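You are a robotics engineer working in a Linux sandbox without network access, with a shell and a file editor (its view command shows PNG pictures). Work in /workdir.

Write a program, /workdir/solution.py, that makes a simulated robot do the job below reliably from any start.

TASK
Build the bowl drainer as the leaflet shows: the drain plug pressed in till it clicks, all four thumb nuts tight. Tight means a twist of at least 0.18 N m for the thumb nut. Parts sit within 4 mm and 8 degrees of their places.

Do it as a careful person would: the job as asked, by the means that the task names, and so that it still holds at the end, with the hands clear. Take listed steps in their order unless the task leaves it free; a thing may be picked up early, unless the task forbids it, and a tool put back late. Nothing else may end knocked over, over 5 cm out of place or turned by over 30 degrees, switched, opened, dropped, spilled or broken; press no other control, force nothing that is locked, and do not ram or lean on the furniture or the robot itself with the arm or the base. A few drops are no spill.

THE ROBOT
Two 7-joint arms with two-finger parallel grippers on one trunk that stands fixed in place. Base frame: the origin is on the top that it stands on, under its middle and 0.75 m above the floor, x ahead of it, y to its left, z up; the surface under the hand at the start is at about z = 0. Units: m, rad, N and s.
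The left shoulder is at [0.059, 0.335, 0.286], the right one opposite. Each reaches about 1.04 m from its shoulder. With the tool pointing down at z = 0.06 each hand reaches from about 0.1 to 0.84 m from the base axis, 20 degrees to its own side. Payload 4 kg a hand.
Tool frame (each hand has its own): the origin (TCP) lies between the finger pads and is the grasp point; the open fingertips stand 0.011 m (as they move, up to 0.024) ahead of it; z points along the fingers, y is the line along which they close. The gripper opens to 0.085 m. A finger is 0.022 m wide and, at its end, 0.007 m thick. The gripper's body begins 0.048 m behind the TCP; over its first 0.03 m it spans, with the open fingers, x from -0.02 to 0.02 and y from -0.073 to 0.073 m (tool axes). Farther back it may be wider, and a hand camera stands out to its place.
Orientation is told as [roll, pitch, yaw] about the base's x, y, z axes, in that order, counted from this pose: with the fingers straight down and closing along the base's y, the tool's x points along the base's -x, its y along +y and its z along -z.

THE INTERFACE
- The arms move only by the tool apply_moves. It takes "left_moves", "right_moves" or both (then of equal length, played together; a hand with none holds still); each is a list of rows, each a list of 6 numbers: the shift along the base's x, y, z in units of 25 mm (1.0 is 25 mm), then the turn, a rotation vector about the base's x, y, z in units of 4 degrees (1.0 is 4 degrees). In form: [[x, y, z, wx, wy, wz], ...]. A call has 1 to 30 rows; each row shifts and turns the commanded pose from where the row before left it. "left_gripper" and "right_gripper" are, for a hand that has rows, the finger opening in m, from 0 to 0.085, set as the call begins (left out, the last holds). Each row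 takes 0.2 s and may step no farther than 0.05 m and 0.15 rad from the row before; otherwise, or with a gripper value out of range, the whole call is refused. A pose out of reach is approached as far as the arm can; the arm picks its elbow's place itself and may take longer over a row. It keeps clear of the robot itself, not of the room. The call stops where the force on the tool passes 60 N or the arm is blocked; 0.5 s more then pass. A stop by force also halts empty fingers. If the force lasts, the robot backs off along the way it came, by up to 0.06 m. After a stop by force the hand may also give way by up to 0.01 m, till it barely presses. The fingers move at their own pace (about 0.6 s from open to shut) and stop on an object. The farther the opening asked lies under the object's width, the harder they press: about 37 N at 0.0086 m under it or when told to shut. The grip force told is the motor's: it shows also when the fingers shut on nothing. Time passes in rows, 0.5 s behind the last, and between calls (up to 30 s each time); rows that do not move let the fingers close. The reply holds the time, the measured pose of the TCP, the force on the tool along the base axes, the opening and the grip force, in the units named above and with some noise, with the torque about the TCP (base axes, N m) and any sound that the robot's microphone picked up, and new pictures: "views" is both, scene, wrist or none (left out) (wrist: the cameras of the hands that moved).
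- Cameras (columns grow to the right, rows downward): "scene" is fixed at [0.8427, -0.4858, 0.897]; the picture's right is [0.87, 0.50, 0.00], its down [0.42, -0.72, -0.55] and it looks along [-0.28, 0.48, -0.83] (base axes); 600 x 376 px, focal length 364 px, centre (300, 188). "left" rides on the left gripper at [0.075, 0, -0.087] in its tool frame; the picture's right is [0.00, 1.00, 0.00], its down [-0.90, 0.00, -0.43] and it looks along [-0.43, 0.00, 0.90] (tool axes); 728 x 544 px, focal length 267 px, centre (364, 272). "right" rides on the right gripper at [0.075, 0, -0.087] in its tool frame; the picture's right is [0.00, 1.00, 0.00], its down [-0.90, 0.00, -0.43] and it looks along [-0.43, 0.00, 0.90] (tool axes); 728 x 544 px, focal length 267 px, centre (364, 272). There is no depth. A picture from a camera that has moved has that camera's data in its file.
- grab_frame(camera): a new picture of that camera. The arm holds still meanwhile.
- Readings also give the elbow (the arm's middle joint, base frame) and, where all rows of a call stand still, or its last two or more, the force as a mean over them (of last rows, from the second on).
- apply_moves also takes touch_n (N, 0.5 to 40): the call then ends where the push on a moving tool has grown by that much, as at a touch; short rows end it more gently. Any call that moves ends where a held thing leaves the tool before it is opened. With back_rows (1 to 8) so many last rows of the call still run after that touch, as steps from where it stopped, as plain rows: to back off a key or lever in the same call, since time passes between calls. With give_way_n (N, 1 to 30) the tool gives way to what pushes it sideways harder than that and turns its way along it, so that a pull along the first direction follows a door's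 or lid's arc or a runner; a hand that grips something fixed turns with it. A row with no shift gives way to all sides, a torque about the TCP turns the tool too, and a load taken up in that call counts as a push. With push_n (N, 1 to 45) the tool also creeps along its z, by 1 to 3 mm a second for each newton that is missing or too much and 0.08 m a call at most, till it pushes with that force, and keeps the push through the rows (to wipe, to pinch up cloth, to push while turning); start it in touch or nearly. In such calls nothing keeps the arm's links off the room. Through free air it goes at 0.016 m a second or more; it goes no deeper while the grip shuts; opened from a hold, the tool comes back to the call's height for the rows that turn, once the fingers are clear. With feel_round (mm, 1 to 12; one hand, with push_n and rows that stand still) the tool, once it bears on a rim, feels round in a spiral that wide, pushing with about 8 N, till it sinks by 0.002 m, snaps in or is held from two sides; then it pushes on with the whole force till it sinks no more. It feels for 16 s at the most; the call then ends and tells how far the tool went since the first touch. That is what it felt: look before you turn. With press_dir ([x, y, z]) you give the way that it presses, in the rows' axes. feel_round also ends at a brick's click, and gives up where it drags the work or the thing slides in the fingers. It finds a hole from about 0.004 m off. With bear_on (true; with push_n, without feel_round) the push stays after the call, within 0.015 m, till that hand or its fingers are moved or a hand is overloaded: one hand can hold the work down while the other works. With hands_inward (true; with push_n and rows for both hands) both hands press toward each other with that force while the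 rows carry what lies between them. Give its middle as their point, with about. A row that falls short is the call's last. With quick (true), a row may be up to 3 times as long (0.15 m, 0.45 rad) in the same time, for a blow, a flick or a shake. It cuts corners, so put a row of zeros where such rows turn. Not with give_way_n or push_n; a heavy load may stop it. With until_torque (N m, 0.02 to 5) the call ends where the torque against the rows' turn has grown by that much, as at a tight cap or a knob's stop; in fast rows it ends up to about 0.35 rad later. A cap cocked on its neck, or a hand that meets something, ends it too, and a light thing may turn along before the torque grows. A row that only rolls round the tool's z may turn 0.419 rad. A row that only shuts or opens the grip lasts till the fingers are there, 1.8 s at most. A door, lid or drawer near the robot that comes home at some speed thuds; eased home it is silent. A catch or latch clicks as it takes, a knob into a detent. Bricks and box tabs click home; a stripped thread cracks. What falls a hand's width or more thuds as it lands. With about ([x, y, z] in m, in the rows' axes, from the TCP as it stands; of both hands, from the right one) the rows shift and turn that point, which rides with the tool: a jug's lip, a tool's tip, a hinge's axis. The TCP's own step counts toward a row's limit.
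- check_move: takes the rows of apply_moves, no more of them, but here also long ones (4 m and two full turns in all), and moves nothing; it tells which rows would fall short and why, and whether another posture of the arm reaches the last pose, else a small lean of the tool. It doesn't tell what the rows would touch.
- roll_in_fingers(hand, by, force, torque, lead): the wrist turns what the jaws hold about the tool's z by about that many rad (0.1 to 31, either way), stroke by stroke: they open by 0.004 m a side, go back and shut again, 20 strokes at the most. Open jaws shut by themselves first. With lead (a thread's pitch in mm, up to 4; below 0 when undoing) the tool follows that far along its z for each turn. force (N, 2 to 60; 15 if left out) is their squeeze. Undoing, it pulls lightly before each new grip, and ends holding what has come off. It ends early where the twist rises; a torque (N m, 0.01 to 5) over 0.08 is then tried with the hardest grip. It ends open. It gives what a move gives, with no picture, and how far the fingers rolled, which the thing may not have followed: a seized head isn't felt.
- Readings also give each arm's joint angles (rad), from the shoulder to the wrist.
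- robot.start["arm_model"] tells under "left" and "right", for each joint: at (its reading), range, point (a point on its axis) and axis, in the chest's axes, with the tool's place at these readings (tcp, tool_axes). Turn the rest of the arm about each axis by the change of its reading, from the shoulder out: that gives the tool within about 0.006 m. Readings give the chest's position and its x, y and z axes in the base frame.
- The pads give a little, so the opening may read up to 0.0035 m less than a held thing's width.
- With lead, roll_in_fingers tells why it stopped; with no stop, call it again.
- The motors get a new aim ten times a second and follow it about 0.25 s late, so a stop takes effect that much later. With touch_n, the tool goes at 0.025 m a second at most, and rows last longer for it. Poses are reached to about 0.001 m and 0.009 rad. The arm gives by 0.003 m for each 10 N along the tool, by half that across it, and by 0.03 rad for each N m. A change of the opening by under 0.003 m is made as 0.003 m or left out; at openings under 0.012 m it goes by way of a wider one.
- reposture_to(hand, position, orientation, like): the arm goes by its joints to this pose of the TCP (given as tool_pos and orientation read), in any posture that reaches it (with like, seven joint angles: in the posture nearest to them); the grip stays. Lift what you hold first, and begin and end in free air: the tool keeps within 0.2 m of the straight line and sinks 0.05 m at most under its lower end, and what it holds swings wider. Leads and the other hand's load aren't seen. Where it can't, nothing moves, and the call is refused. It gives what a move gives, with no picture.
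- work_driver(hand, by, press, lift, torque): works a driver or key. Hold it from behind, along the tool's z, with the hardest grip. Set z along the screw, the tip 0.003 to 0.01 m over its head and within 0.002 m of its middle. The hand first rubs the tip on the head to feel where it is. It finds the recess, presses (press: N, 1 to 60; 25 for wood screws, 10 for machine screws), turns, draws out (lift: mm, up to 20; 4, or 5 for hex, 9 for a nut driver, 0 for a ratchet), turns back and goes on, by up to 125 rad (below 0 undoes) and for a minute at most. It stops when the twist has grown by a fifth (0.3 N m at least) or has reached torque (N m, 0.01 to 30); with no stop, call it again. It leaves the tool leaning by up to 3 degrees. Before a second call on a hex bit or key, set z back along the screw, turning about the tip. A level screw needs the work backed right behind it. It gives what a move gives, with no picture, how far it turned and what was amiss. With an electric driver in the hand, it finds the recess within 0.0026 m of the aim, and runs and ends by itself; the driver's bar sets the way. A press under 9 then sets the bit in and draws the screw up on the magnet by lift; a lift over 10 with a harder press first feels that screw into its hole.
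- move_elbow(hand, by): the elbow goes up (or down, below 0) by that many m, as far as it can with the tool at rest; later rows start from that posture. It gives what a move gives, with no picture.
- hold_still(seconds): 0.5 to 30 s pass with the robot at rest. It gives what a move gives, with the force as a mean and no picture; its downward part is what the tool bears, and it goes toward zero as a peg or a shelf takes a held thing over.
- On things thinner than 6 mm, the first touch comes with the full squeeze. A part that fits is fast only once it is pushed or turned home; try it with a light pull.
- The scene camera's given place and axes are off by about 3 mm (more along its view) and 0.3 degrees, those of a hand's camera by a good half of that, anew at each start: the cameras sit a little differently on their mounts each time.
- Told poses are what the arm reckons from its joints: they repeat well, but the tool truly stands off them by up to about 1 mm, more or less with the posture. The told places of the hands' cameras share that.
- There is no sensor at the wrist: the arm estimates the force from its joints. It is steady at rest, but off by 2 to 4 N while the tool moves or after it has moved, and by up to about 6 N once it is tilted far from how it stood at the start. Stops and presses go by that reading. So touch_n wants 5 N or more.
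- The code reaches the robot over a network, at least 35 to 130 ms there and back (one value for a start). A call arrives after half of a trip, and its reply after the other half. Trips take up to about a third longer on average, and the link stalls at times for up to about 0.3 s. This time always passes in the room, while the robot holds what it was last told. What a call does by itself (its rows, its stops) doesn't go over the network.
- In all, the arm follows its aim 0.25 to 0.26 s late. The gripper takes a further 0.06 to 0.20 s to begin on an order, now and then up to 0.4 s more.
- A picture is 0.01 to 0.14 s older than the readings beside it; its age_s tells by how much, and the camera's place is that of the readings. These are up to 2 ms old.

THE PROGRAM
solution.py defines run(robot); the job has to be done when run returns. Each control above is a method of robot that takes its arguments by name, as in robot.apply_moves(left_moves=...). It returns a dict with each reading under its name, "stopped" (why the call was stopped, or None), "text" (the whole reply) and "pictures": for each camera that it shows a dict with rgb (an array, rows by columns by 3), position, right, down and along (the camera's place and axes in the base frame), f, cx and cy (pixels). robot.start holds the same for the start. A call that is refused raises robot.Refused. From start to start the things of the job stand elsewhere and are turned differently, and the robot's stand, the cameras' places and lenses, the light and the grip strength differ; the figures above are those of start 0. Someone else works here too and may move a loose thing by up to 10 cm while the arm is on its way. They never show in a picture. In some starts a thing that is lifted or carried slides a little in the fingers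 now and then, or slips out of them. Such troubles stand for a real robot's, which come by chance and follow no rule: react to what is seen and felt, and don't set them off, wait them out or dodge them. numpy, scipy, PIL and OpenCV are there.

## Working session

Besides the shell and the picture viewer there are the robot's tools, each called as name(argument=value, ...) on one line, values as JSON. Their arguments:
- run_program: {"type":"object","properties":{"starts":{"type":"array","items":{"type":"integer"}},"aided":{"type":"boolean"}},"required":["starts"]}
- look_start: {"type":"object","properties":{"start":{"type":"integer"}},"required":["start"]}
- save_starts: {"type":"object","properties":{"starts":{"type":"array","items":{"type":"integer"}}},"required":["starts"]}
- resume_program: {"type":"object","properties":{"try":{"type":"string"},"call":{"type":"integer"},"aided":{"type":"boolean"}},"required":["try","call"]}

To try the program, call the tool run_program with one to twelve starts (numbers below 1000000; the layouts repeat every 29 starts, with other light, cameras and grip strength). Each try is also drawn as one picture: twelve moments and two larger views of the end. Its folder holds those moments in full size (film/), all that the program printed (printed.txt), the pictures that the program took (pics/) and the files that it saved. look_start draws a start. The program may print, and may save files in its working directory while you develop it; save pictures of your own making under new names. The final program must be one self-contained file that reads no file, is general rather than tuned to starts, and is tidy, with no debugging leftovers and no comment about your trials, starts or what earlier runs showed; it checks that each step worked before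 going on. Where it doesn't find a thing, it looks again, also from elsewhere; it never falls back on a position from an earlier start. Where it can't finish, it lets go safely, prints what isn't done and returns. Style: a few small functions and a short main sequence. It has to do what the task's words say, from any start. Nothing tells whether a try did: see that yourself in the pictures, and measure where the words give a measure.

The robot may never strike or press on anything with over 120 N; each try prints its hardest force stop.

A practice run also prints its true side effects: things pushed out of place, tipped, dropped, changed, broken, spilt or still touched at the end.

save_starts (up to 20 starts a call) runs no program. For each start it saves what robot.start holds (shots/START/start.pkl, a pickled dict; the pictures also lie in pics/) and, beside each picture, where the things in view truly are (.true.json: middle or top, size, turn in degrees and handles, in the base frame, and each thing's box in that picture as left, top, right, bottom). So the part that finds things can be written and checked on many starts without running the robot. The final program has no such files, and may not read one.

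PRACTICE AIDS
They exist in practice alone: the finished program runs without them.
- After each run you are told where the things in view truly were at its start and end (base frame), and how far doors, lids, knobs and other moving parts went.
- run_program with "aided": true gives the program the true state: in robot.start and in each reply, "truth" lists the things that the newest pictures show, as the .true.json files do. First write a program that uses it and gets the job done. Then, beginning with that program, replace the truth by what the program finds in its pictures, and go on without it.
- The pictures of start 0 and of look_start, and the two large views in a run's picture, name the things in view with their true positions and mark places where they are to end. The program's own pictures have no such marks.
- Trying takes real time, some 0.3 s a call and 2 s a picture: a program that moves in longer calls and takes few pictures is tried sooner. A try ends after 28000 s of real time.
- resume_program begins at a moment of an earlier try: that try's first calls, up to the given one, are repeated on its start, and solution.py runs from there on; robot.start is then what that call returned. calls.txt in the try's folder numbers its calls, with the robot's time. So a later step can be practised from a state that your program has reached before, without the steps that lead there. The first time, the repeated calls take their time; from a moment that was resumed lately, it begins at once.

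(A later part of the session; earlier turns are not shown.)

```bash
cd /workdir && cat src/d_view.py src/e_find.py; cat z_dev.py; cat build.sh; cat ed.py; cat lib.py
```

```text
# ---------------------------------------------------------------- seeing

CAMERA = pose((0.0751, 0, -0.0873), np.array([[0, -0.90251, -0.43067], [1, 0, 0], [0, -0.43067, 0.90251]]))
SWELL = 0.5  # px by which blur and glare may make an outline look wider or narrower


def told_place(picture):
    axes = np.column_stack([picture["right"], picture["down"], picture["along"]])
    return pose(picture["position"], Rotation.from_matrix(axes).as_matrix())


def tealness(colours):
    return np.clip((colours[..., 1] - colours[..., 0]) / (colours[..., 1] + 8) * 4 - 0.8, 0, 1)


class View:
    """One picture, with the camera's place and the parts of it that the own hand leaves free."""

    def __init__(self, picture, frame, tool=None, gap=None):
        self.frame, self.back, self.tool = frame, inverse(frame), tool
        self.focal, self.centre = picture["f"], np.array([picture["cx"], picture["cy"]]) - 0.5
        self.image = cv2.GaussianBlur(np.asarray(picture["rgb"], np.float32), (0, 0), 0.6)
        self.size, self.gain = np.array(self.image.shape[1::-1]), 1
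        self.free = np.zeros(self.image.shape[:2], np.uint8)
        self.free[2:-2, 2:-2] = 1
        if tool is not None:
            self.free = self.without([(gripper(round(gap / MM)), tool)], 2)

    def softened(self):
        """The same view, smoother and more sensitive, so that faint edges stand out of the grain."""
        view = copy.copy(self)
        view.image, view.gain = cv2.GaussianBlur(self.image, (0, 0), 1.1), 3
        return view

    def suited_to(self, shape):
        return self.softened if (shape.colour == DARK).all() else self

    def project(self, points):
        local = carry(self.back, points)
        depth = np.maximum(local[..., 2], 0.005)
        return local[..., :2] / depth[..., None] * self.focal + self.centre, depth

    def without(self, bodies, margin):
        """The free part of the picture, less what these placed shapes cover."""
        free = self.free.copy()
        for shape, place in bodies:
            for _, corners, _ in shape.walls:
                outline = cv2.convexHull(self.project(carry(place, corners))[0].round().astype(np.int32))
                cv2.fillConvexPoly(free, outline, 0)
                cv2.polylines(free, [outline], True, 0, 2 * margin)
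        return free

    def shows(self, shape, place):
        """The share of a shape that lies in the free part of the picture."""
        return self.pick(self.free, self.project(carry(place, shape.points[::7]))[0]).mean()

    def pick(self, table, pixels):
        """The table's entries at these pixels; those outside the picture get its border's."""
        spots = np.clip(pixels + 0.5, 0, self.size - 1).astype(np.int32)
        return table[spots[..., 1], spots[..., 0]]

    def sample(self, pixels):
        return cv2.remap(self.image, pixels.astype(np.float32), None, cv2.INTER_LINEAR, borderMode=cv2.BORDER_REPLICATE)

    def edges(self, shape, place, others=(), most=400):
        """The edge points of a shape that this picture would show."""
        eye = self.frame[:3, 3]
        own_eye = carry(inverse(place), eye)
        rays = unit(own_eye - shape.points)
        left, right = (shape.left * rays).sum(1), (shape.right * rays).sum(1)
        rim = left * right < 0
        shown = np.flatnonzero(rim | shape.sharp & (np.minimum(left, right) > 0.12))
        pixels, _ = self.project(carry(place, shape.points[shown]))
        shown = shown[self.pick(self.free, pixels) > 0]
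        shown = shown[np.unique(np.linspace(0, len(shown) - 1, min(len(shown), int(1.5 * most))).astype(int))]
        shown = shown[~shape.hides(shape.points[shown], own_eye)]
        for other, where in in_the_way(others, carry(place, shape.middle), shape.radius, eye):
            back = inverse(where)
            shown = shown[~other.hides(carry(back @ place, shape.points[shown]), carry(back, eye))]
        return Edges(self.suited_to(shape), shape, place, shown, rim[shown])


def in_the_way(bodies, middle, radius, eye):
    """Those placed shapes that may stand between a ball and the eye."""
    for shape, place in bodies:
        offset, ray = carry(place, shape.middle) - middle, eye - middle
        if np.linalg.norm(offset - np.clip(offset @ ray / (ray @ ray), 0, 1) * ray) < radius + shape.radius:
            yield shape, place


class Edges:
    """Edge points in one picture, with the way out of the shape across each."""

    def __init__(self, view, shape, place, shown, rim):
        points, along, colour = shape.points[shown], shape.along[shown], shape.colour[shown]
        outward = np.where((colour == HOLE)[:, None], np.cross(along, shape.left[shown]),
                           shape.left[shown] + shape.right[shown])
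        self.view, self.colour, self.rim = view, colour, rim
        self.points = carry(place, points)
        self.pixels, self.depth = view.project(self.points)
        step = view.project(carry(place, points + along * MM))[0] - self.pixels
        out = view.project(carry(place, points + outward * 0.1 * MM))[0] - self.pixels
        self.tangent = unit(step)
        self.normal = self.tangent[:, ::-1] * [1, -1]
        self.normal *= np.where((self.normal * out).sum(1, keepdims=True) < 0, -1, 1)
        self.weight = np.clip(np.linalg.norm(step, axis=1) * self.depth / (view.focal * MM), 0, 1)
        self.weight *= np.where(rim | (colour == HOLE), 1.0, 0.5) * shape.worth[shown]

    def slopes(self, about):
        """How far each point moves across its edge (px) with a shift, and a turn about a point."""
        frame = self.view.frame
        lean = (self.normal * (self.pixels - self.view.centre)).sum(1, keepdims=True)
        shift = (self.view.focal * self.normal @ frame[:3, :2].T - lean * frame[:3, 2]) / self.depth[:, None]
        return np.hstack([shift, np.cross(self.points - about, shift)])

    def contrast(self, reach):
        """The picture's contrast across each edge, at whole pixels from -reach to reach."""
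        line = self.pixels[:, None] + np.arange(-reach - 1, reach + 2)[:, None] * self.normal[:, None]
        colours = sum(self.view.sample(line + side * self.tangent[:, None]) for side in (-1.2, 0, 1.2)) / 3
        fall = colours[:, :-2] - colours[:, 2:]
        strength = np.sqrt((fall ** 2).mean(2))
        wrong = np.where((self.colour == HOLE)[:, None], fall.sum(2) > 0,
                         (self.rim & (self.colour == TEAL))[:, None] & (fall[..., 1] - fall[..., 0] < 0.5))
        level = (2.0 + 0.035 * cv2.blur(colours[:, 1:-1].mean(2), (4 * self.view.gain - 3, 1))) / self.view.gain
        return np.where(wrong, 0.15, 1) * strength / level * self.view.pick(self.view.free, line[:, 1:-1])

    def painted(self):
        """Whether the picture has the shape's colour just inside each point of its outline."""
        inner, outer = self.view.sample(self.pixels[:, None] + np.array([[-2.0], [2.5]]) * self.normal[:, None]).swapaxes(0, 1)
        ratio, teal = (inner.mean(1) + 4) / (outer.mean(1) + 4), tealness(inner) > 0.2
        return ~self.rim | np.select([self.colour == TEAL, self.colour == LIGHT, self.colour == DARK],
                                     [teal, (ratio > 0.5) & ~teal, (ratio < 1.2) & ~teal], True)

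    def match(self, reach):
        """The offset (px) of the picture's edge that best goes with each point, and the trust in it."""
        span = int(np.ceil(2 * reach)) + 1
        contrast = self.contrast(span)
        before, here, after = contrast[:, :-2], contrast[:, 1:-1], contrast[:, 2:]
        offsets = np.arange(1 - span, span) + 0.5 * (after - before) / np.maximum(2 * here - before - after, 1e-6)
        trust = np.where((here >= before) & (here > after), here ** 2 / (here ** 2 + 1.5 ** 2), 0)
        trust *= np.exp(-0.5 * (offsets / reach) ** 2)
        best = np.arange(len(trust)), trust.argmax(1)
        return np.where(trust[best] > 0, offsets[best], 0), trust[best]


def nudged(place, change, about):
    return shifted(turned(place, change[3:], about), change[:3])


def spread(shift, turn, frame=None):
    """A matrix whose columns are the likely errors of a pose: mm and degrees, in a frame's axes."""
    sizes = np.diag(np.r_[np.broadcast_to(shift, 3) * MM, np.radians(np.broadcast_to(turn, 3))])
    return sizes if frame is None else np.kron(np.eye(2), frame[:3, :3]) @ sizes


def best_change(sets, about, errors, rng):
    """Searches the changes of a pose, in units of its likely errors, for the best lie on the pictures' edges."""
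    slopes = np.vstack([edges.slopes(about) for edges in sets]) @ errors
    weight = np.concatenate([edges.weight for edges in sets]).astype(np.float32)
    reach = int(np.clip(3 * np.median(np.linalg.norm(slopes, axis=1)), 4, 40))
    contrast = np.vstack([edges.contrast(reach) for edges in sets])
    worth = (contrast ** 2 / (contrast ** 2 + 2.5 ** 2)).astype(np.float32)
    worth = np.pad(worth, ((0, 0), (1, 1)), constant_values=worth.mean())
    rows = np.arange(len(worth)) * worth.shape[1]
    tries = rng.normal(size=(1200, 6))
    for size in (0.4, 0.2, 0.1, 0.05, 0):
        table = cv2.GaussianBlur(worth, (0, 1), max(0.3, size * reach / 6), borderType=cv2.BORDER_REPLICATE).ravel()
        spots = np.clip((tries @ slopes.T).astype(np.float32) + (reach + 1.5), 0, 2 * reach + 2).astype(np.int32)
        score = table[spots + rows] @ weight / weight.sum() - 0.002 * (tries ** 2).sum(1)
        best = tries[np.argsort(-score)[:20]]
        tries = np.vstack([best, np.repeat(best, 20, 0) + size * rng.normal(size=(400, 6))])
    return best[0]


def quality_of(fitted):
    return fitted[1]


def fit(shape, guess, views, errors, others=(), search=True, about=None):
    """The pose near a guess in which a shape's edges lie on those of the pictures, and how well they do."""
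    place, total, rng, quality = guess, np.zeros(6), np.random.default_rng(0), 0.0
    about = carry(guess, shape.middle) if about is None else about
    for reach in [0, 0][:2 * search] + [2.0, 1.5, 1.2, 1.0]:
        most = (500 if reach else 250) // len(views) + 30
        sets = [edges for edges in (view.edges(shape, place, others, most) for view in views) if len(edges.rim)]
        if sum(len(edges.rim) for edges in sets) < 12:
            return place, 0.0
        if reach:
            slopes = np.vstack([np.c_[edges.slopes(about) @ errors, SWELL * edges.rim] for edges in sets])
            weight = np.concatenate([edges.weight for edges in sets])
            offsets, trust = np.hstack([edges.match(reach) for edges in sets])
            quality = trust * np.concatenate([edges.painted() for edges in sets]) @ weight / weight.sum()
            weighted = slopes.T * trust * weight * min(1.0, 100 / weight.sum()) * 2
            total += np.linalg.solve(weighted @ slopes + np.eye(7), weighted @ offsets - np.r_[total, 0])[:6]
        else:
            size = 0.35 if total.any() else 1.0
            total += size * best_change(sets, about, errors * size, rng)
        place = nudged(guess, errors @ total, about)
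    return place, quality


# ---------------------------------------------------------------- finding things

class Evidence:
    """What several pictures show at each height over a patch of the table, laid out as maps."""

    def __init__(self, views, known, frame, size, cell=2 * MM):
        self.views = [(view, view.without(known, view.gain)) for view in views]
        self.frame, self.cell, self.levels = frame, cell, {}
        self.counts = np.round(np.array(size) / cell).astype(int)
        self.corner = -np.array(size) / 2

    def level(self, height):
        """Maps at a height (mm): edges facing eight ways, then teal and bright."""
        if height not in self.levels:
            maps, weights = np.zeros((10, *self.counts[::-1]), np.float32), 0.15
            grid = np.array([[self.cell, 0, self.corner[0]], [0, self.cell, self.corner[1]], [0, 0, height * MM], [0, 0, 1]])
            for view, unknown in self.views:
                lens = np.array([[view.focal, 0, view.centre[0]], [0, view.focal, view.centre[1]], [0, 0, 1]])
                warp = lens @ (view.back @ self.frame)[:3] @ grid
                depth = warp[2] @ np.stack(np.broadcast_arrays(*np.ogrid[:self.counts[1], :self.counts[0]][::-1], 1), 1)
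                image, free = (cv2.warpPerspective(source, warp, tuple(self.counts), flags=cv2.WARP_INVERSE_MAP | cv2.INTER_LINEAR)
                               for source in (view.image, unknown))
                weight = (free * (depth > 0.03) / (0.5 + (depth / 0.4) ** 2)).astype(np.float32)
                maps += weight * self.features(image, view.gain)
                weights = weights + weight
            self.levels[height] = (maps / weights * 255).astype(np.uint8)
        return self.levels[height]

    @staticmethod
    def features(image, gain):
        grey = image @ np.float32([0.45, 0.35, 0.2])
        dx, dy = (cv2.Sobel(grey, cv2.CV_32F, *way) / (4 * (2 + 0.035 * grey)) for way in ((1, 0), (0, 1)))
        power = dx * dx + dy * dy + 1e-6
        strength = 1 / (power + (2.0 / gain) ** 2) / power ** 2
        maps = []
        for way in np.arange(8) * np.pi / 8:
            across = (np.float32(np.cos(way)) * dx + np.float32(np.sin(way)) * dy) ** 2
            maps.append(across * across * across * strength)
        ratio = (grey + 3) / (cv2.blur(grey, (25, 25)) + 3)
        return np.array(maps + [tealness(image), np.clip(ratio * 2 - 1.2, 0, 1)])

    def candidates(self, shape, rest, turn, count, allowed=None):
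        """The likeliest poses of a shape that lies as in rest, turned about the vertical by up to turn."""
        points, ways, tops, colours = template(shape, rest)
        step = min(np.radians(15), 2.2 * self.cell / np.linalg.norm(points[:, :2], axis=1).max())
        margin = int(np.abs(points[:, :2]).max() * 1.5 / self.cell) + 2
        heights = (np.round(np.r_[points[:, 2], tops[:, 2]] / (4 * MM)) * 4 + 2).astype(int)
        padded = {h: np.pad(self.level(h), ((0, 0), (margin, margin), (margin, margin))) for h in set(heights)}
        best, best_yaw = np.zeros(self.counts[::-1], np.uint16), np.zeros(self.counts[::-1], np.float32)
        for yaw in np.linspace(0, turn, int(np.ceil(turn / step)), endpoint=False):
            cells = np.round(carry(flat(yaw=yaw), np.vstack([points, tops]))[:, :2] / self.cell).astype(int) + margin
            layers = np.r_[np.round((ways + yaw) / (np.pi / 8)).astype(int) % 8, 8 + colours]
            score = np.zeros_like(best)
            for (x, y), height, layer in zip(cells, heights, layers):
                score += padded[height][layer, y:y + best.shape[0], x:x + best.shape[1]]
            best_yaw[score > best] = yaw
            best = np.maximum(best, score)
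        if allowed:
            rows, columns = np.indices(best.shape)
            best *= allowed(carry(self.frame, np.dstack([self.corner + np.dstack([columns, rows]) * self.cell, 0 * rows])))
        rows, columns = np.nonzero(best == cv2.dilate(best, np.ones((9, 9), np.uint8)))
        order = np.argsort(-best[rows, columns].astype(int))[:count]
        return [(best[y, x] / 255 / len(heights),
                 self.frame @ flat(*(self.corner + np.array([x, y]) * self.cell), 0, best_yaw[y, x]) @ rest)
                for y, x in zip(rows[order], columns[order])]


def template(shape, rest, count=48):
    """A shape from above: edge points with the ways they face, and points on its top with their colours."""
    eye = carry(inverse(rest), UP * 10)
    left, right = (shape.left @ rest[2, :3]), (shape.right @ rest[2, :3])
    along = shape.along @ rest[:3, :3].T
    good = (np.maximum(left, right) > 0.1) & ((np.minimum(left, right) < 0.1) | shape.sharp) & (np.abs(along[:, 2]) < 0.8)
    good &= ~shape.hides(shape.points, eye) & (shape.colour != STEEL)
    shares = np.cumsum(shape.worth * good)
    chosen = np.searchsorted(shares, (np.arange(count) + 0.5) / count * shares[-1])
    points = carry(rest, shape.points[chosen])
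    inside = shape.points[chosen] - 2.5 * MM * np.where((left < right)[chosen, None], shape.left[chosen], shape.right[chosen])
    colour = shape.solids[0][2]
    painted = np.flatnonzero((shape.colour[chosen] == colour) & (colour != DARK) & (shape.clearance(inside) < 0.5 * MM))[::2]
    ways = np.arctan2(along[chosen, 1], along[chosen, 0]) + np.pi / 2
    return points, ways, carry(rest, inside[painted]), np.full(len(painted), int(colour == LIGHT))



# ---------------------------------------------------------------- development hooks
import time, pickle, os, traceback
LIMIT = 3000
REC = {"f": None, "t0": time.time(), "robot": None, "worker": None, "truth": {}}
np.set_printoptions(precision=1, suppress=True, linewidth=200)
def true_err(kind, place):
    c = [t for t in REC["truth"] if t["name"] == kind.name]
    if not c or place is None: return ""
    m = carry(place, kind.shape.middle); t = min(c, key=lambda t: np.linalg.norm(m - t["centre"]))
    return "err %s tilt %.0f/%s" % ((m - t["centre"]) / MM, np.degrees(angle(place[:3, 2], UP)), t["tilt"])
def delta(a, b, frame=np.eye(4)):
    return "d%s r%s" % ((a - b)[:3, 3] @ frame[:3, :3] / MM, np.degrees(rotvec(a[:3, :3] @ b[:3, :3].T) @ frame[:3, :3]))
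def log(tag, *a):
    w = REC["worker"]
    if tag in ("relocate", "tray", "inspect"):
        thing, place, q = a
        print("  ", tag, thing.kind.name, "q%.2f" % q, delta(place, thing.place), true_err(thing.kind, place))
    elif tag == "load":
        arm, fits = a
        for place, q in fits:
            print("   load q%.2f" % q, delta(place, arm.tool @ arm.gripped, arm.tool), true_err(arm.load.kind, place))
    elif tag in ("lowered", "felt", "pressed", "stroke", "short"):
        arm, home = a
        print("  ", tag, delta(arm.tool, home), "F", np.array(REC["r"][arm.side + "_force"]), "M", (np.array(REC["r"].get(arm.side + "_moment", [0] * 3)) * 1000).round(), "gap %.1f j7 %.2f" % (arm.gap / MM, arm.joints[6]))
    else:
        print("  ", tag, *a)
def joints_text(k, r):
    side = k.get("hand") or ("left" if "left_moves" in k else "right")
    w = REC["worker"]
    if getattr(w, "arms", None) is None or "chest axes" not in r: return ""
    arm = w.arms[side == "right"]; tool = pose(r[side + "_tool_pos"], Rotation.from_euler("xyz", r[side + "_orientation"]).as_matrix() @ DOWN)
    up, fore = arm.links(tool); way = unit(up + fore); e = np.array(r[side + "_elbow"]) - arm.shoulder; e -= way * (e @ way); u = up - way * (up @ way)
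    return "@ p%s q%s sw%.0f lee%.0f" % (np.round(tool[:3, 3] / MM).astype(int).tolist(), np.round(r[side + "_joint angles"], 2).tolist(), np.degrees(np.arctan2(np.cross(u, e) @ way, u @ e)), min(arm.leeway(tool), 9) / MM)
class Spy:
    def __init__(s, robot):
        s.r = robot; s.start = robot.start; s.Refused = robot.Refused; s.n = 0; s.last = time.time(); s.sim = 0; s.real = 0; s.pics = 0
        REC["truth"] = robot.start.get("truth", [])
    def __getattr__(s, name):
        def call(**k):
            t = time.time(); think = t - s.last
            if t - REC["t0"] > LIMIT: raise SystemError
            try: r = getattr(s.r, name)(**k)
            except s.Refused as e:
                print("REFUSED", name, {a: b for a, b in k.items() if "moves" not in a}, e); s.last = time.time()
                rows = k.get("left_moves") or k.get("right_moves")
                if not rows or "push_n" in k or np.abs(np.array(rows)[:, 3:]).max() < 2.2: raise
                print("rows", np.round(rows[:4], 4).tolist())
                r = s.r.apply_moves(quick=True, **k)
            REC["r"] = r; s.n += 1; s.last = time.time(); s.real += s.last - t; s.pics += len(r.get("pictures", {}))
            if r.get("pictures") and "truth" in r: REC["truth"] = r["truth"]
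            known = ("time_s", "left_", "right_", "chest")
            extra = " | ".join(l for l in r["text"].split("\n") if l.strip() and not l.startswith(known) and ".png" not in l and "joints allow" not in l and not l.startswith("stopped in row"))
            print("#%d t%.1f [%.1f+%.1fs] %s" % (s.n, r.get("time_s", 0), think, s.last - t, name[:5]),
                  {a: (len(b) if "moves" in a else round(b, 4) if isinstance(b, float) else b) for a, b in k.items() if a not in ("like", "orientation", "position", "press_dir")}, (r.get("stopped") or "").split("; the commanded")[0], extra[:600], joints_text(k, r))
            return r
        return call
_init = Worker.__init__
def _new_init(self, robot):
    REC["worker"] = self; _init(self, robot)
Worker.__init__ = _new_init
_survey = Worker.survey
def _new_survey(self):
    _survey(self)
    print("   leaflet", (inverse(self.bench.mat) @ self.bench.leaflet)[:2, 3] / MM, np.degrees(heading(inverse(self.bench.mat) @ self.bench.leaflet)).round(1))
    print("   mat", self.bench.mat[:3, 3] / MM, np.degrees(heading(self.bench.mat)).round(1))
    for t in self.bench.things:
        print("   found", t.kind.name, None if t.place is None else t.middle / MM, "" if t.place is None else true_err(t.kind, t.place))
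    return True
Worker.survey = _new_survey
_fit_next = Worker.fit_next
def _new_fit_next(self, kind, seats):
    print("=====", kind.name, "real %.0f" % (time.time() - REC["t0"]), "call", self.robot.n)
    try: return _fit_next(self, kind, seats)
    except (Trouble, Stuck, self.robot.Refused): raise
    except SystemError: raise
    except Exception:
        print(traceback.format_exc())
        if getattr(self.robot.r, "mock", 0): raise
        raise Trouble("DEV: error")
Worker.fit_next = _new_fit_next
_run = run
def run(robot):
    REC["t0"] = time.time(); spy = Spy(robot)
    try: _run(spy)
    except SystemError: print('DEV: out of time')
    finally: print("END real %.0f in calls %.0f calls %d pics %d" % (time.time() - REC["t0"], spy.real, spy.n, spy.pics))
cd /workdir; cat src/[a-z]_*.py z_dev.py $1 > solution.py; python3 -c "import solution"
def sub(path, old, new, count=1):
    s = open(path).read()
    assert s.count(old) >= 1, (path, old)
    open(path, 'w').write(s.replace(old, new, count))
def cut(path, a, b, new):
    s = open(path).read(); i = s.index(a); j = s.index(b, i) if b else len(s)
    open(path, 'w').write(s[:i] + new + s[j:])
W='src/j_work.py'; H='src/h_world.py'; K='src/f_kinds.py'; A='src/g_arm.py'; P='src/i_plan.py'; Z='z_dev.py'; M='mock.py'; V='src/d_view.py'; F='src/e_find.py'; C='src/c_parts.py'
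import os,sys
os.environ['OMP_NUM_THREADS']='1';os.environ['OPENBLAS_NUM_THREADS']='1'
import glob
exec(compile(''.join(open(f).read() for f in sorted(glob.glob('/workdir/src/[a-z]_*.py'))),'/workdir/all.py','exec'))
open('/workdir/all.py','w').write(''.join(open(f).read() for f in sorted(glob.glob('/workdir/src/[a-z]_*.py'))))
cv2.setNumThreads(1)
from dev import *
from mont import mont
def draw(v,items,scale=2,gamma=1):
    im=cv2.resize((255*(v.image[:,:,::-1].clip(0,255)/255)**gamma).astype('u1'),None,fx=scale,fy=scale,interpolation=cv2.INTER_CUBIC)
    for sh,T in items:
        e=v.edges(sh,T,[(m,U) for m,U in items if U is not T],3000)
        for p in e.pixels: cv2.circle(im,tuple(((p+.5)*scale*8-4).astype(int)),5,(0,0,255),-1,shift=3)
    return im
def start_views(st):
    S=start(st);V=[View(S['pictures']['scene'],told_place(S['pictures']['scene']))]
    M=finger_marks();M.middle=CAMERA[:3,3]
    for side in('left','right'):
        p=S['pictures'][side];tool=pose(S[side+'_tool_pos'],told_place(p)[:3,:3]@CAMERA[:3,:3].T)
        P,q=fit(M,np.eye(4),[View(p,CAMERA)],spread(2.5,.15))
        V.append(View(p,tool@inverse(P)@CAMERA,tool,S[side+'_finger_gap']))
    return V
def log(*a): print(*a)
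_mounts={}
def run_view(run,name,gap=.085):
    side=name.split('_')[1]
    if (run,side) not in _mounts: _mounts[run,side]=Arm.calibrate(load_pic(f'/workdir/runs/{run}/pics/000_{side}.png'))
    p=load_pic(f'/workdir/runs/{run}/pics/{name}.png');tool=told_place(p)@inverse(CAMERA)
    return View(p,tool@_mounts[run,side],tool,gap)
def zoom(v,items,point,r=55,scale=5,gamma=.55):
    im=draw(v,items,scale,gamma);x,y=(v.project(np.array(point))[0]*scale).astype(int);R=r*scale
    return cv2.copyMakeBorder(im,R,R,R,R,cv2.BORDER_CONSTANT)[y:y+2*R,x:x+2*R]
```

```bash
cd /workdir && grep -n -A6 "push_n': 42" runs/009_start0/printed.txt | cut -c1-330 | head -24; echo; grep -n -A5 "push_n': 15" runs/009_start4/printed.txt | cut -c1-330 | head -14; echo; grep -n -A12 "push_n': 6" runs/008_start14/printed.txt | cut -c1-420 | head -30
```

```text
290:#179 t486.1 [0.0+10.4s] apply {'right_moves': 10, 'push_n': 42}  hardest press of base, trunk or arm so far: 54 N | stops so far: 1 @ p[513, 129, 68] q[0.87, 1.01, 0.21, 1.01, -0.19, 1.13, -0.15] sw-9 lee109
291-   pressed d[3.8 3.8 7.1] r[ 0.7 -0.6  0.3] F [-7.  -8.  42.2] M [-550.  630.  130.] gap 0.0 j7 -0.15
292-#180 t487.2 [0.0+5.2s] apply {'right_moves': 3}  hardest press of base, trunk or arm so far: 54 N | stops so far: 1 @ p[513, 129, 69] q[0.87, 1.01, 0.2, 1.0, -0.19, 1.13, -0.16] sw-8 lee109
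293-The drain plug is pressed down as far as it goes, but no click was heard.
294-DEV DONE drain plug
295-===== upset spoon holder 0.0 3.644389843623311 real 1119 call 180
296-#181 t493.9 [0.6+12.9s] apply {'right_moves': 28}  hardest press of base, trunk or arm so far: 54 N | stops so far: 1 @ p[406, -620, 344] q[0.03, 0.53, 1.28, 1.36, -0.52, 1.6, -1.97] sw-39 lee185

152:#82 t215.9 [0.0+19.6s] apply {'left_moves': 3, 'push_n': 15, 'feel_round': 4} stopped in row 3 (left hand): it sank and bears again, or is held from two sides the left tool went since the first touch: [-0.0029, 0.0031, -0.0118] | hardest press of base, trunk or arm so far: 43 N | stops so far: 2 @ p[353, -33, 80] q[1.14, 0.6
153-   felt d[-2.8  2.4  0.1] r[ 0.4  0.3 -0.1] F [ 0.3 -0.5 -1.9] M [  60. -100.  120.] gap 52.1 j7 0.20
154:#83 t217.5 [0.0+5.8s] apply {'left_moves': 5, 'push_n': 15}  hardest press of base, trunk or arm so far: 43 N | stops so far: 2 @ p[354, -34, 80] q[1.14, 0.67, 0.38, 1.75, -0.34, 0.79, 0.2] sw13 lee374
155-   pressed d[-2.5  2.2 -0.2] r[ 0.4  0.2 -0.2] F [-3.   3.2 14.2] M [200. -40.  40.] gap 52.1 j7 0.20
156-#84 t219.1 [0.0+5.7s] apply {'left_moves': 2, 'left_gripper': 0.0631, 'views': 'wrist'}  hardest press of base, trunk or arm so far: 43 N | stops so far: 2 @ p[354, -34, 80] q[1.13, 0.67, 0.38, 1.75, -0.33, 0.79, 0.2] sw13 lee374
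157-#85 t221.0 [0.0+3.8s] apply {'left_moves': 6, 'views': 'wrist'}  hardest press of base, trunk or arm so far: 43 N | stops so far: 2 @ p[354, -34, 121] q[1.15, 0.6, 0.4, 1.71, -0.29, 0.89, 0.16] sw12 lee382
158-   tray drip tray q0.80 d[-3.1  1.8  0.1] r[-0.   0.  -0.2] err [-0.6 -0.8  0.4] tilt 0/0
159-   inspect spoon holder q0.71 d[0.1 0.3 0.1] r[0.3 0.1 0. ] err [-0.8 -0.6 -0. ] tilt 0/0
--
224:#130 t329.4 [0.0+5.0s] apply {'right_moves': 5, 'push_n': 15}  hardest press of base, trunk or arm so far: 43 N | stops so far: 2 @ p[354, -46, 110] q[0.76, 0.5, 0.0, 1.91, -0.0, 0.74, 0.8] sw1 lee163
225-   pressed d[0.5 0.8 0.3] r[ 0.3  0.  -0. ] F [-1.3 -2.4 13.8] M [ 80. 180. 140.] gap 2.7 j7 0.80
226-#131 t331.0 [0.0+5.0s] apply {'right_moves': 2, 'right_gripper': 0.0137, 'views': 'wrist'}  hardest press of base, trunk or arm so far: 43 N | stops so far: 2 @ p[354, -46, 110] q[0.76, 0.5, -0.0, 1.91, -0.0, 0.74, 0.8] sw1 lee163
227-#132 t332.4 [0.0+3.1s] apply {'right_moves': 4, 'views': 'wrist'}  hardest press of base, trunk or arm so far: 43 N | stops so far: 2 @ p[353, -47, 124] q[0.76, 0.48, -0.0, 1.9, 0.0, 0.78, 0.8] sw1 lee164
228-   tray drip tray q0.78 d[ 0.3  0.1 -0.2] r[ 0. -0.  0.] err [-0.3  1.5 -0.3] tilt 0/0

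413:#221 t545.6 [0.0+5.2s] apply {'right_moves': 5, 'push_n': 6}   @ p[447, -161, 192] q[0.33, 0.4, -0.11, 1.75, 0.05, 1.0, -0.07] sw3 lee185
414-   pressed d[0.5 0.3 4.8] r[-0.   0.3 -0.1] F [-3.2 -0.2  5.9] M [ 140. -280. -100.] gap 25.7 j7 -0.07
415-#222 t550.6 [0.0+20.9s] apply {'right_moves': 22}   @ p[448, -161, 192] q[0.79, 0.41, 0.53, 1.79, -0.25, 1.0, -2.5] sw-13 lee185
416-   stroke d[ 0.3  0.4 -1.2] r[ 0.3 -0.6 -0. ] F [-2.8  1.6  4.3] M [-250.   10. -290.] gap 25.7 j7 -2.50
417-#223 t552.0 [0.0+4.0s] apply {'right_moves': 1, 'right_gripper': 0.0367}   @ p[448, -161, 192] q[0.79, 0.41, 0.53, 1.79, -0.24, 1.0, -2.5] sw-13 lee185
418-#224 t557.5 [0.0+7.3s] apply {'right_moves': 15, 'right_gripper': 0.0367}   @ p[447, -161, 190] q[-0.37, 1.04, -1.63, 1.74, 1.04, 1.54, 1.58] sw72 lee185
419-#225 t562.4 [0.0+20.4s] apply {'right_moves': 13, 'right_gripper': 0.0227, 'until_torque': 0.15}   @ p[447, -162, 190] q[1.26, 0.88, 1.57, 1.8, -0.89, 1.43, -0.94] sw-61 lee185
420-   stroke d[-0.3 -0.9 -2.6] r[ 0.2  0.  -0. ] F [ 0.   1.2 -0.2] M [-140.  140. -130.] gap 25.7 j7 -0.94
421-#226 t567.2 [0.0+7.5s] apply {'right_moves': 12, 'right_gripper': 0.0367}   @ p[447, -159, 193] q[-0.35, 0.79, -1.33, 1.73, 0.81, 1.29, 1.14] sw50 lee185
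422-#227 t572.3 [0.0+17.7s] apply {'right_moves': 12, 'right_gripper': 0.0227, 'until_torque': 0.15}   @ p[447, -160, 192] q[1.26, 0.92, 1.62, 1.79, -0.92, 1.48, -1.12] sw-65 lee185
423-   stroke d[-0.3  0.9 -0.9] r[-0.2  0.1 -0. ] F [-0.4  3.6  0.9] M [-310.   90. -130.] gap 25.2 j7 -1.12
424-#228 t576.3 [0.0+7.1s] apply {'right_moves': 12, 'right_gripper': 0.0367}   @ p[449, -162, 191] q[-0.36, 0.8, -1.34, 1.74, 0.81, 1.28, 1.12] sw50 lee185
425-#229 t578.2 [0.0+7.4s] apply {'right_moves': 12, 'right_gripper': 0.0227, 'until_torque': 0.15} stopped in row 5 (right hand): the torque grew by the amount asked  @ p[447, -162, 191] q[-0.17, 0.55, -0.86, 1.74, 0.45, 1.07, 0.79] sw26 lee185
--
458:#246 t733.3 [0.0+5.6s] apply {'right_moves': 5, 'push_n': 6}   @ p[539, -70, 192] q[0.56, 0.65, 0.12, 1.31, -0.08, 1.18, -0.05] sw-4 lee166
459-   pressed d[0.6 0.3 5. ] r[0.  0.1 0.2] F [-1.4 -0.2  6.1] M [ -70.  200. -340.] gap 24.7 j7 -0.05
460-#247 t738.3 [0.0+20.3s] apply {'right_moves': 22}   @ p[539, -70, 192] q[0.9, 0.74, 0.79, 1.33, -0.53, 1.28, -2.46] sw-30 lee166
461-   stroke d[ 0.3  0.  -1.1] r[0.4 0.3 0. ] F [-2.2  0.9  6. ] M [-400.  300. -170.] gap 24.7 j7 -2.46
462-#248 t739.7 [0.0+5.9s] apply {'right_moves': 1, 'right_gripper': 0.0357}   @ p[539, -70, 192] q[0.91, 0.74, 0.79, 1.33, -0.53, 1.28, -2.46] sw-31 lee166
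463-#249 t745.2 [0.0+8.3s] apply {'right_moves': 15, 'right_gripper': 0.0357}   @ p[539, -71, 190] q[-0.04, 0.97, -1.23, 1.29, 0.9, 1.46, 1.78] sw56 lee166
464-#250 t750.2 [0.0+27.7s] apply {'right_moves': 14, 'right_gripper': 0.0217, 'until_torque': 0.15}   @ p[538, -70, 189] q[1.07, 0.89, 1.2, 1.35, -0.82, 1.43, -1.59] sw-51 lee166
465-   stroke d[-0.7  0.5 -3.4] r[-0.3 -0.3  0. ] F [-0.5  0.6  0.7] M [-230.  -10. -300.] gap 24.7 j7 -1.59
466-#251 t755.7 [0.0+10.9s] apply {'right_moves': 13, 'right_gripper': 0.0357}   @ p[538, -70, 192] q[-0.04, 0.96, -1.22, 1.29, 0.88, 1.45, 1.6] sw56 lee166
467-#252 t758.0 [0.0+9.2s] apply {'right_moves': 13, 'right_gripper': 0.0217, 'until_torque': 0.15} stopped in row 5 (right hand): the torque grew by the amount asked  @ p[539, -70, 192] q[0.21, 0.71, -0.53, 1.3, 0.35, 1.22, 1.0] sw21 lee166
468-   stroke d[-0.4  0.5 -1.3] r[0.4 0.1 0. ] F [-0.5  0.6 -0.1] M [ 40. -50. -70.] gap 25.7 j7 1.00
469-#253 t760.6 [0.0+5.2s] apply {'right_moves': 7, 'right_gripper': 0.0357}   @ p[540, -71, 188] q[-0.07, 1.07, -1.42, 1.3, 1.05, 1.56, 2.37] sw68 lee166
470-#254 t823.8 [0.0+206.5s] roll_ {'hand': 'right', 'by': 16, 'force': 20, 'torque': 0.26, 'lead': 1.0}  fingers rolled: 16.005 | strokes: 6 @ p[538, -70, 185] q[0.4, 0.67, -0.16, 1.31, 0.1, 1.18, -0.45] sw7 lee164
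--
534:#293 t997.2 [0.0+7.4s] apply {'right_moves': 5, 'push_n': 6}   @ p[596, -310, 192] q[0.22, 0.64, 0.33, 1.36, -0.2, 1.18, 0.51] sw-11 lee172
535-   pressed d[0.6 0.3 5. ] r[-0.2 -0.1  0.4] F [-2.4  0.2  6.2] M [-170. -100. -110.] gap 24.7 j7 0.51
```

```bash
cd /workdir && cat mock.py | head -220; cat runall.sh sum.sh ev.sh t26.py; nproc
```

```text
from lib import *
import lib,copy,time
exec(compile(open('/workdir/z_dev.py').read(),'/workdir/z_dev.py','exec'),lib.__dict__)
if os.environ.get('X'): exec(compile(open(os.environ['X']).read(),os.environ['X'],'exec'),lib.__dict__)
KINDS={k.name:k for k in KIT}
def S(): return Shape()
def look_solids(kind):
    sol=[(p,c,col) for p,c,col in kind.shape.solids]
    x=S()
    def hole(d,z0,z1,a=0,b=0): x.solid(ring(d,z0-.05,a,b)+ring(d,z1+.05,a,b),HOLE)
    if kind is TRAY:
        for s in SOCKETS: x.solid(block(13.2,13.2,29,30.05,*s),HOLE)
        hole(20,17,18,*DRAIN)
    if kind is SHELF:
        for a in(105,-105):
            for b in(64,-64): hole(7,0,11.3,a,b)
    if kind is RAIL:
        for b in(64,-64): hole(7.4,0,12.9,0,b)
    if kind is NUT:
        hole(6.4,0,16);sol=sol[1:]
        for k in range(8): x.solid([tuple(carry(flat(yaw=k*np.pi/4),(a,b,z))) for a,b in((0,0),(10.55,-4.37),(12.6,-.85),(12.6,.85),(10.55,4.37)) for z in(3.8,16)],TEAL)
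    if kind is HOLDER:
        sol=[];x.solid(block(51,51,0,3),TEAL)
        for s in(-1,1): x.solid(block(51.6,2.9,0,69.5,0,s*24.35),TEAL).solid(block(2.9,51.6,0,69.5,s*24.35),TEAL)
    return sol+x.solids
SHEET=[(a,b,8) for a,b,_ in S().solid(block(420,300,-3,0,0,155),0).solids]+[S().solid(block(w,h,0,.2,a,b),0).solids[0][:2]+(7,) for a,b,w,h in DRAWINGS]
LOOK={k:look_solids(k) for k in KIT}
COL={LIGHT:(190,190,188),TEAL:(20,125,125),DARK:(38,38,42),HOLE:(25,25,28),STEEL:(150,150,160),9:(58,58,66),7:(130,135,140),8:(195,205,225)}
def render(frame,pic,bodies,rng):
    H,W=pic['rgb'].shape[:2];f=pic['f'];c=np.array([pic['cx'],pic['cy']])-.5
    zb=np.full((H,W),9,'f4');im=np.full((H,W,3),110,'f4');back=inverse(frame);sun=unit(np.array([.3,.5,.8]))
    for solids,T in bodies:
        M=back@T
        for planes,corners,col in solids:
            P=carry(M,corners)
            if P[:,2].max()<.01: continue
            if P[:,2].min()<.01: u0,v0,u1,v1=0,0,W,H
            else:
                q=P[:,:2]/P[:,2:]*f+c;u0,v0=np.maximum(np.floor(q.min(0)).astype(int),0);u1,v1=np.minimum(np.ceil(q.max(0)).astype(int)+1,(W,H))
            if u1<=u0 or v1<=v0: continue
            n=(planes[:,:3]@M[:3,:3].T).astype('f4');d=(planes[:,3]-n@M[:3,3]).astype('f4')
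            x=((np.arange(u0,u1)-c[0])/f).astype('f4')[None];y=((np.arange(v0,v1)-c[1])/f).astype('f4')[:,None]
            near=np.zeros((v1-v0,u1-u0),'f4');far=near+9;idx=np.zeros(near.shape,'u1')
            for k in range(len(n)):
                r=n[k,0]*x+(n[k,1]*y+n[k,2]);t=-d[k]/np.where(r==0,1e-9,r)
                m=(r<0)&(t>near);near[m]=t[m];idx[m]=k;far=np.where(r>0,np.minimum(far,t),far)
            hit=(near<far)&(near>0.005)&(near<zb[v0:v1,u0:u1]);zb[v0:v1,u0:u1][hit]=near[hit]
            nw=planes[:,:3]@T[:3,:3].T;sh=.62+.25*nw@sun+.15*nw[:,2]
            im[v0:v1,u0:u1][hit]=(sh[:,None]*np.array(COL[col]))[idx[hit]]
    return np.clip(cv2.GaussianBlur(im,(0,0),.7)+rng.normal(size=(H,W,1))*1.5,0,255).astype('u1')
def true_bench(st,rng):
    B=Bench();tr=truth(st);t=[t for t in tr if t['name']=='drip tray'][0]
    B.mat=flat(*t['centre'][:2],0,np.radians(t['yaw']))@flat(0,-.06)
    B.leaflet=pickle.load(open('/workdir/leaflets.pkl','rb'))[st%29]
    for t in tr:
        k=KINDS[t['name']];th=B.missing(k)[0];yaw=np.radians(t['yaw'])
        rest=k.rests[0] if t['tilt']<25 else min(k.rests,key=lambda r:abs(np.degrees(np.arccos(r[2,2]))-t['tilt']))
        if k is LEG: yaw+=np.pi
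        if k is PLUG: yaw+=np.pi/2*(1 if st%2 else -1)
        if k is NUT and 25<t['tilt']<60:
            x,y,_=carry(inverse(B.mat),t['centre']);yaw=heading(B.mat)+(np.pi/2*np.sign(y) if abs(abs(y)-.16)<abs(abs(x)-.44) else np.pi*(x<0))
            rest=pose(rotation=rot(Y*np.radians(t['tilt'])));rest=shifted(rest,-carry(rest,k.shape.middle))@flat(yaw=rng.uniform(0,1))
        T=B.grounded(k.shape,flat(*t['centre'][:2],0,yaw)@rest)
        th.place=B.settled(k.shape,T) if 3<t['tilt']<25 else T
    for k in KIT:
        for th in B.missing(k):
            while 1:
                T=B.mat@flat(rng.uniform(.1,.42),rng.uniform(-.14,.1),0,rng.uniform(0,6))@k.rests[0]
                if B.clearance([(k.shape,T)])>.012: th.place=T;break
    return B
class Refused(Exception): pass
class Mock:
    mock=1;Refused=Refused
    def __init__(s,st,trouble=''):
        s.rng=np.random.default_rng(st);s.B=true_bench(st,s.rng);s.S=start(st);s.t=0;s.hits=[];s.trouble=trouble;s.done=set()
        class R: start=s.S
        s.A={d:Arm(R,d) for d in('left','right')}
        for a in s.A.values(): a.gap=a.ask=OPEN;a.q=a.joints[6];a.mount=CAMERA;a.ledge=carry(s.B.leaflet,LEAFLET_TOP);a.fine=a.posture(a.tool)[2]
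        s.start=s.reply(['left','right','scene']);s.start['arm_model']=s.S['arm_model']
    def place(s,th):
        for a in s.A.values():
            if a.load is th: return a.tool@a.held
        return th.place
    def reply(s,cams=(),stopped=None,text=''):
        r=dict(stopped=stopped,text=text,time_s=s.t,pictures={});r['chest position']=s.S['chest position']
        for d,a in s.A.items():
            r[d+'_tool_pos']=a.tool[:3,3].round(4).tolist();r[d+'_orientation']=Rotation.from_matrix(a.tool[:3,:3]@DOWN).as_euler('xyz').round(3).tolist()
            r[d+'_force']=[0,0,0];r[d+'_finger_gap']=a.gap;r[d+'_joint angles']=[0]*6+[a.q];r[d+'_elbow']=a.shoulder+a.links(a.tool)[0]
        for d in cams:
            p=dict(s.S['pictures'][d]);F=told_place(p) if d=='scene' else s.A[d].tool@CAMERA
            bodies=[(LOOK[t.kind],s.place(t)) for t in s.B.things]+[([(a,b,9) for a,b,_ in MAT_SHAPE.solids],s.B.mat),
                ([(a,b,8) for a,b,_ in S().solid(block(1600,1000,-30,0,0,295),0).solids],s.B.mat),(SHEET,s.B.leaflet@pose(rotation=rot(X*np.pi/3)))]
            bodies+=[(gripper(round(a.gap/MM)).solids,a.tool) for a in s.A.values()]
            p.update(rgb=render(F,p,bodies,s.rng),position=F[:3,3],right=F[:3,0],down=F[:3,1],along=F[:3,2]);r['pictures'][d]=p
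            if os.environ.get('PICS'): cv2.imwrite('v/m%03d.png'%getattr(s,'np',0),p['rgb'][:,:,::-1]);s.np=getattr(s,'np',0)+1
        r['truth']=[dict(name=t.kind.name,centre=carry(s.place(t),t.shape.middle),tilt=round(np.degrees(angle(s.place(t)[:3,2],UP)))) for t in s.B.things]
        return r
    def column(s,th,T):
        for kind,seats in LEAFLET_STEPS:
            for seat in seats if kind is th.kind else []:
                for tw in kind.twins:
                    G=s.B.tray.place@seat@tw;d=(T-G)[:3,3]
                    if np.hypot(*d[:2])<1.6*MM and (twist(T,G)<.06 or kind in(NUT,PLUG) and T[2,2]>.995): return G,seat@tw
        return None,None
    def blocked(s,a,tool):
        hand=[(gripper(round(a.gap/MM)),tool),(WRIST,tool)]
        if s.B.headroom(hand)<-.5*MM and min(carry(tool,hand[0][0].corners)[:,2]-s.B.floor(carry(tool,hand[0][0].corners)))<-.5*MM: return 'hand-ground'
        if a.leeway(tool)<.07: return 'upper arm'
        if min(distance(sh,T,LEAFLET,s.B.leaflet) for sh,T in hand)<-.008: return 'leaflet'
        for th in s.B.things:
            if th.place is not None:
                for sh,T in hand:
                    if np.linalg.norm(carry(T,sh.middle)-th.middle)<sh.radius+th.shape.radius and distance(sh,T,th.shape,th.place)<-1.5*MM: return 'hand-'+th.kind.name
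        if a.load:
            T=tool@a.held;G,_=s.column(a.load,T)
            if G is not None: return 'seat' if T[2,3]<G[2,3]+(5*MM if a.load.kind is NUT else 0) else None
            if s.B.grounded(a.load.shape,T)[2,3]>T[2,3]+.5*MM: return 'load-ground'
            if s.B.clearance([(a.load.shape,T)])<-.5*MM: return 'load-thing'
    def grip(s,a,ask):
        a.ask=ask
        if a.load:
            if ask>a.gap:
                th=a.load;T=a.tool@a.held;a.load=None;G,seat=s.column(th,T);a.gap=ask
                if G is not None and T[2,3]-G[2,3]<th.kind.entry: th.place,th.seat=G,seat
                else:
                    th.place=s.B.settled(th.shape,T,s.B.bodies(th))
                    if T[2,3]-th.place[2,3]>4*MM: s.hits.append('dropped %s %.0f'%(th.kind.name,(T[2,3]-th.place[2,3])/MM))
            return
        if ask<a.gap:
            for th in s.B.things[1:]:
                if th.place is None: continue
                P=carry(inverse(a.tool)@th.place,np.vstack([th.shape.points,th.shape.corners]));tip=finger_tip(ask+9*MM)
                P=P[(np.abs(P[:,0])<.011)&(P[:,2]<tip)&(P[:,2]>tip-.037)&(np.abs(P[:,1])<a.gap/2+.002)]
                if len(P) and np.ptp(P[:,1])>ask:
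                    a.load=th;a.held=shifted(inverse(a.tool)@th.place,-Y*(P[:,1].max()+P[:,1].min())/2);a.gap=np.ptp(P[:,1])-.2*MM;th.place=th.seat=None;return
        a.gap=ask
    def disturb(s,a,speed):
        if 'move' in s.trouble and not a.load and speed>.01:
            for th in s.B.things:
                if th.kind not in s.done and th.seat is None and th.place is not None and np.linalg.norm(th.middle-a.tool[:3,3])<.12 and s.rng.random()<.3:
                    for _ in range(20):
                        T=shifted(th.place,rot(UP*s.rng.uniform(0,7))@X*s.rng.uniform(.03,.1))
                        if th.kind is not TRAY: T=s.B.settled(th.shape,T)
                        if s.B.clearance([(th.shape,T)],[th])>.004 and s.B.on_table(T[:3,3]):
                            print('** moved',th.kind.name,(T-th.place)[:3,3]/MM);s.B.move_tray(T) if th.kind is TRAY else setattr(th,'place',T);s.done.add(th.kind);break
        if a.load and speed>.012 and a.load not in s.done and s.rng.random()<.03:
            th=a.load
            if 'drop' in s.trouble and s.rng.random()<.5:
                s.done.add(th)
                for k in range(100):
                    T=s.B.grounded(th.shape,flat(*(a.tool[:2,3]+s.rng.normal(size=2)*(.02+.002*k)),0,s.rng.uniform(0,7))@th.kind.rests[s.rng.integers(len(th.kind.rests))])
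                    T=s.B.settled(th.shape,T)
                    if s.B.clearance([(th.shape,T)])>.002 and s.B.on_table(T[:3,3]): break
                print('** dropped',th.kind.name,T[:3,3]/MM,T[2,2]);th.place=T;a.load=None;a.gap=a.ask;return 'the held thing left the tool'
            if 'slide' in s.trouble:
                s.done.add(th);a.held=shifted(turned(a.held,Y*s.rng.normal()*.08,np.array([0,0,.018])),a.tool[2,:3]*[1,0,1]*-.003);print('** slid',th.kind.name)
    def apply_moves(s,left_moves=None,right_moves=None,left_gripper=None,right_gripper=None,views=None,touch_n=None,push_n=None,press_dir=None,feel_round=None,**k):
        d='left' if left_moves else 'right';a=s.A[d];rows=np.array(left_moves or right_moves);g=left_gripper if d=='left' else right_gripper
        if not 1<=len(rows)<=30 or np.linalg.norm(rows[:,:3],axis=1).max()*.025>.05 or (np.linalg.norm(rows[:,3:],axis=1)*np.radians(4)>np.where((np.abs(rows[:,:3]).max(1)<1e-6)&(np.linalg.norm(np.cross(rows[:,3:],a.tool[:3,2]),axis=1)<1.5),.419,.15)).any(): raise Refused('row too long')
        if g is not None: s.grip(a,g);s.t+=.5
        stopped=None;text='';s.t+=.6
        if push_n:
            rows=np.tile([0,0,-.04,0,0,0],(60,1));s.t-=10;touch_n=1
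        for row in rows:
            goal=pose(a.tool[:3,3]+row[:3]*.025,rot(np.radians(row[3:]*4))@a.tool[:3,:3]);step=apart(goal,a.tool)
            s.t+=max(.2,step/.025 if touch_n else 0)
            dist,bend,roll=a.posture(goal);q=a.fine+(roll-a.fine+np.pi)%(2*np.pi)-np.pi
            if dist>.732 or bend>2.03 or abs(q)>3.5: text='row fell short %.2f %.2f %.2f'%(dist,bend,q);s.hits.append(text);break
            for tool in between(a.tool,goal,MM if touch_n and goal[2,3]<a.tool[2,3] and s.blocked(a,goal) else .02) if step>1e-5 or twist(goal,a.tool)>1e-4 else []:
                why=s.blocked(a,tool)
                if why and not(tool[2,3]>a.tool[2,3]+.5*apart(tool,a.tool) and s.blocked(a,a.tool)):
                    if not(why=='seat' and a.load.kind is NUT) and not (why=='hand-drain plug' and a.gap<.001) and (why not in('seat','load-ground') or not touch_n): s.hits.append(why+('(touch)' if touch_n else ''));print('** HIT',why)
                    if touch_n: stopped='touch';break
                a.tool=tool
            a.fine=q;a.q=float(np.clip(q,-3.05,3.05))
            stopped=stopped or s.disturb(a,step)
            if stopped: break
        if push_n: stopped=None;text='heard: snap' if push_n>30 and (not a.load or s.rng.random()<.5) else ''
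        return s.reply([d] if views else [],stopped,text)
    def reposture_to(s,hand,position,orientation,like):
        a=s.A[hand];a.tool=pose(position,Rotation.from_euler('xyz',orientation).as_matrix()@DOWN);a.q=a.fine=a.posture(a.tool)[2];s.t+=4;return s.reply()
    def roll_in_fingers(s,hand,by,**k):
        a=s.A[hand];s.t+=150;a.tool=shifted(a.tool,-UP*5*MM)
        return s.reply(stopped='the twist at the wrist rose to the torque asked for')
    def hold_still(s,seconds): s.t+=seconds;return s.reply()
if __name__=='__main__':
    for st in map(int,sys.argv[1:]):
        m=Mock(st,os.environ.get('T',''));t=time.time();lib.run(m)
        print('RESULT',st,'sim %.0f real %.0f'%(m.t,time.time()-t),'unseated',[t.kind.name for t in m.B.things[1:] if t.seat is None],'hits',collections.Counter(m.hits),flush=True)
# usage: runall.sh tag starts...
tag=$1; shift
printf '%s\n' "$@" | xargs -P ${J:-2} -I{} sh -c "python3 mock.py {} > v/${tag}{}.txt 2>&1"
grep -hE "plan|Once more|Stopped|HIT|RESULT|END|short|Error|Trace|found.*None|\*\*" "$@" | cut -c1-250
# events only
grep -vE "^#[0-9]+ t[0-9.]+ \[[^]]*\] (apply|move_|repos) \{[^}]*\}  *(hardest press[^@]*)?@" "$@" | sed -E "s/hardest press of base, trunk or arm so far/HARD/; s/ q\[[^]]*\] sw-?[0-9]+ lee[0-9]+//; s/stopped in row [0-9]+ \((left|right) hand\): the force on the tool changed by as much as was asked/TOUCH/; s/_moves//; s/'//g; s/stops so far/st/; s/\[[0-9.]+\+[0-9.]+s\] //; s/apply //" | awk '/^   load/{if(l){l=0;next} l=1} {print}' | cut -c1-${W:-210}
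from lib import *
import re
np.set_printoptions(precision=2,suppress=True,linewidth=200)
def fk(m,q):
    T=np.eye(4)
    for a,p,q0,x in zip(m['axis'],m['point'],m['at'],q): T=T@turned(np.eye(4),np.array(a)*(x-q0),np.array(p))
    return T@pose(m['tcp'],np.array(m['tool_axes']).T)
def rows(R):
    st=int(R.split('start')[1]);S=start(st%29)
    class Rb: start=S
    A={d:Arm(Rb,d) for d in('left','right')}
    for l in open(f'runs/{R}/printed.txt'):
        m=re.match(r"#(\d+) .*?(left|right).*@ p(\[.*?\]) q(\[.*?\]) sw(-?\d+)",l)
        if m:
            d=m[2];q=eval(m[4]);T=fk(S['arm_model'][d],q);T[:3,3]=np.array(eval(m[3]))*MM
            yield int(m[1]),A[d],T,q,int(m[5]),l
def model(a,T):
    up,f=a.links(T);f=unit(f);z=T[:3,2];q5=angle(z-f*(z@f),f*f[2]-UP)
    return angle(z,f),q5,np.arcsin(unit(up)@unit((up+f*a.fore)*[1,1,0]))
if __name__=='__main__':
  for R in sys.argv[1:]:
    print(R);last=None
    for n,a,T,q,sw,l in rows(R):
        b,q5,lean=model(a,T);w=T[:3,3]-a.hand*T[:3,2];other=np.linalg.norm((w-a.shoulder*[1,-1,1])[:2])
        if (b<.7 or abs(sw)>48 or lean<.15 or other<.27 or q5>1.6 or q[1]<.1) and (last is None or n-last[0]>6 or abs(b-last[1])>.15):
            last=n,b;print('  #%d %s'%(n,a.side[0]),(T[:3,3]*1000).round(),'tilt %.0f bend %.2f q5 %.2f lean %.2f other %.2f'%(np.degrees(angle(T[:3,2],-UP)),b,q5,lean,other),'sw',sw,q)
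2
```

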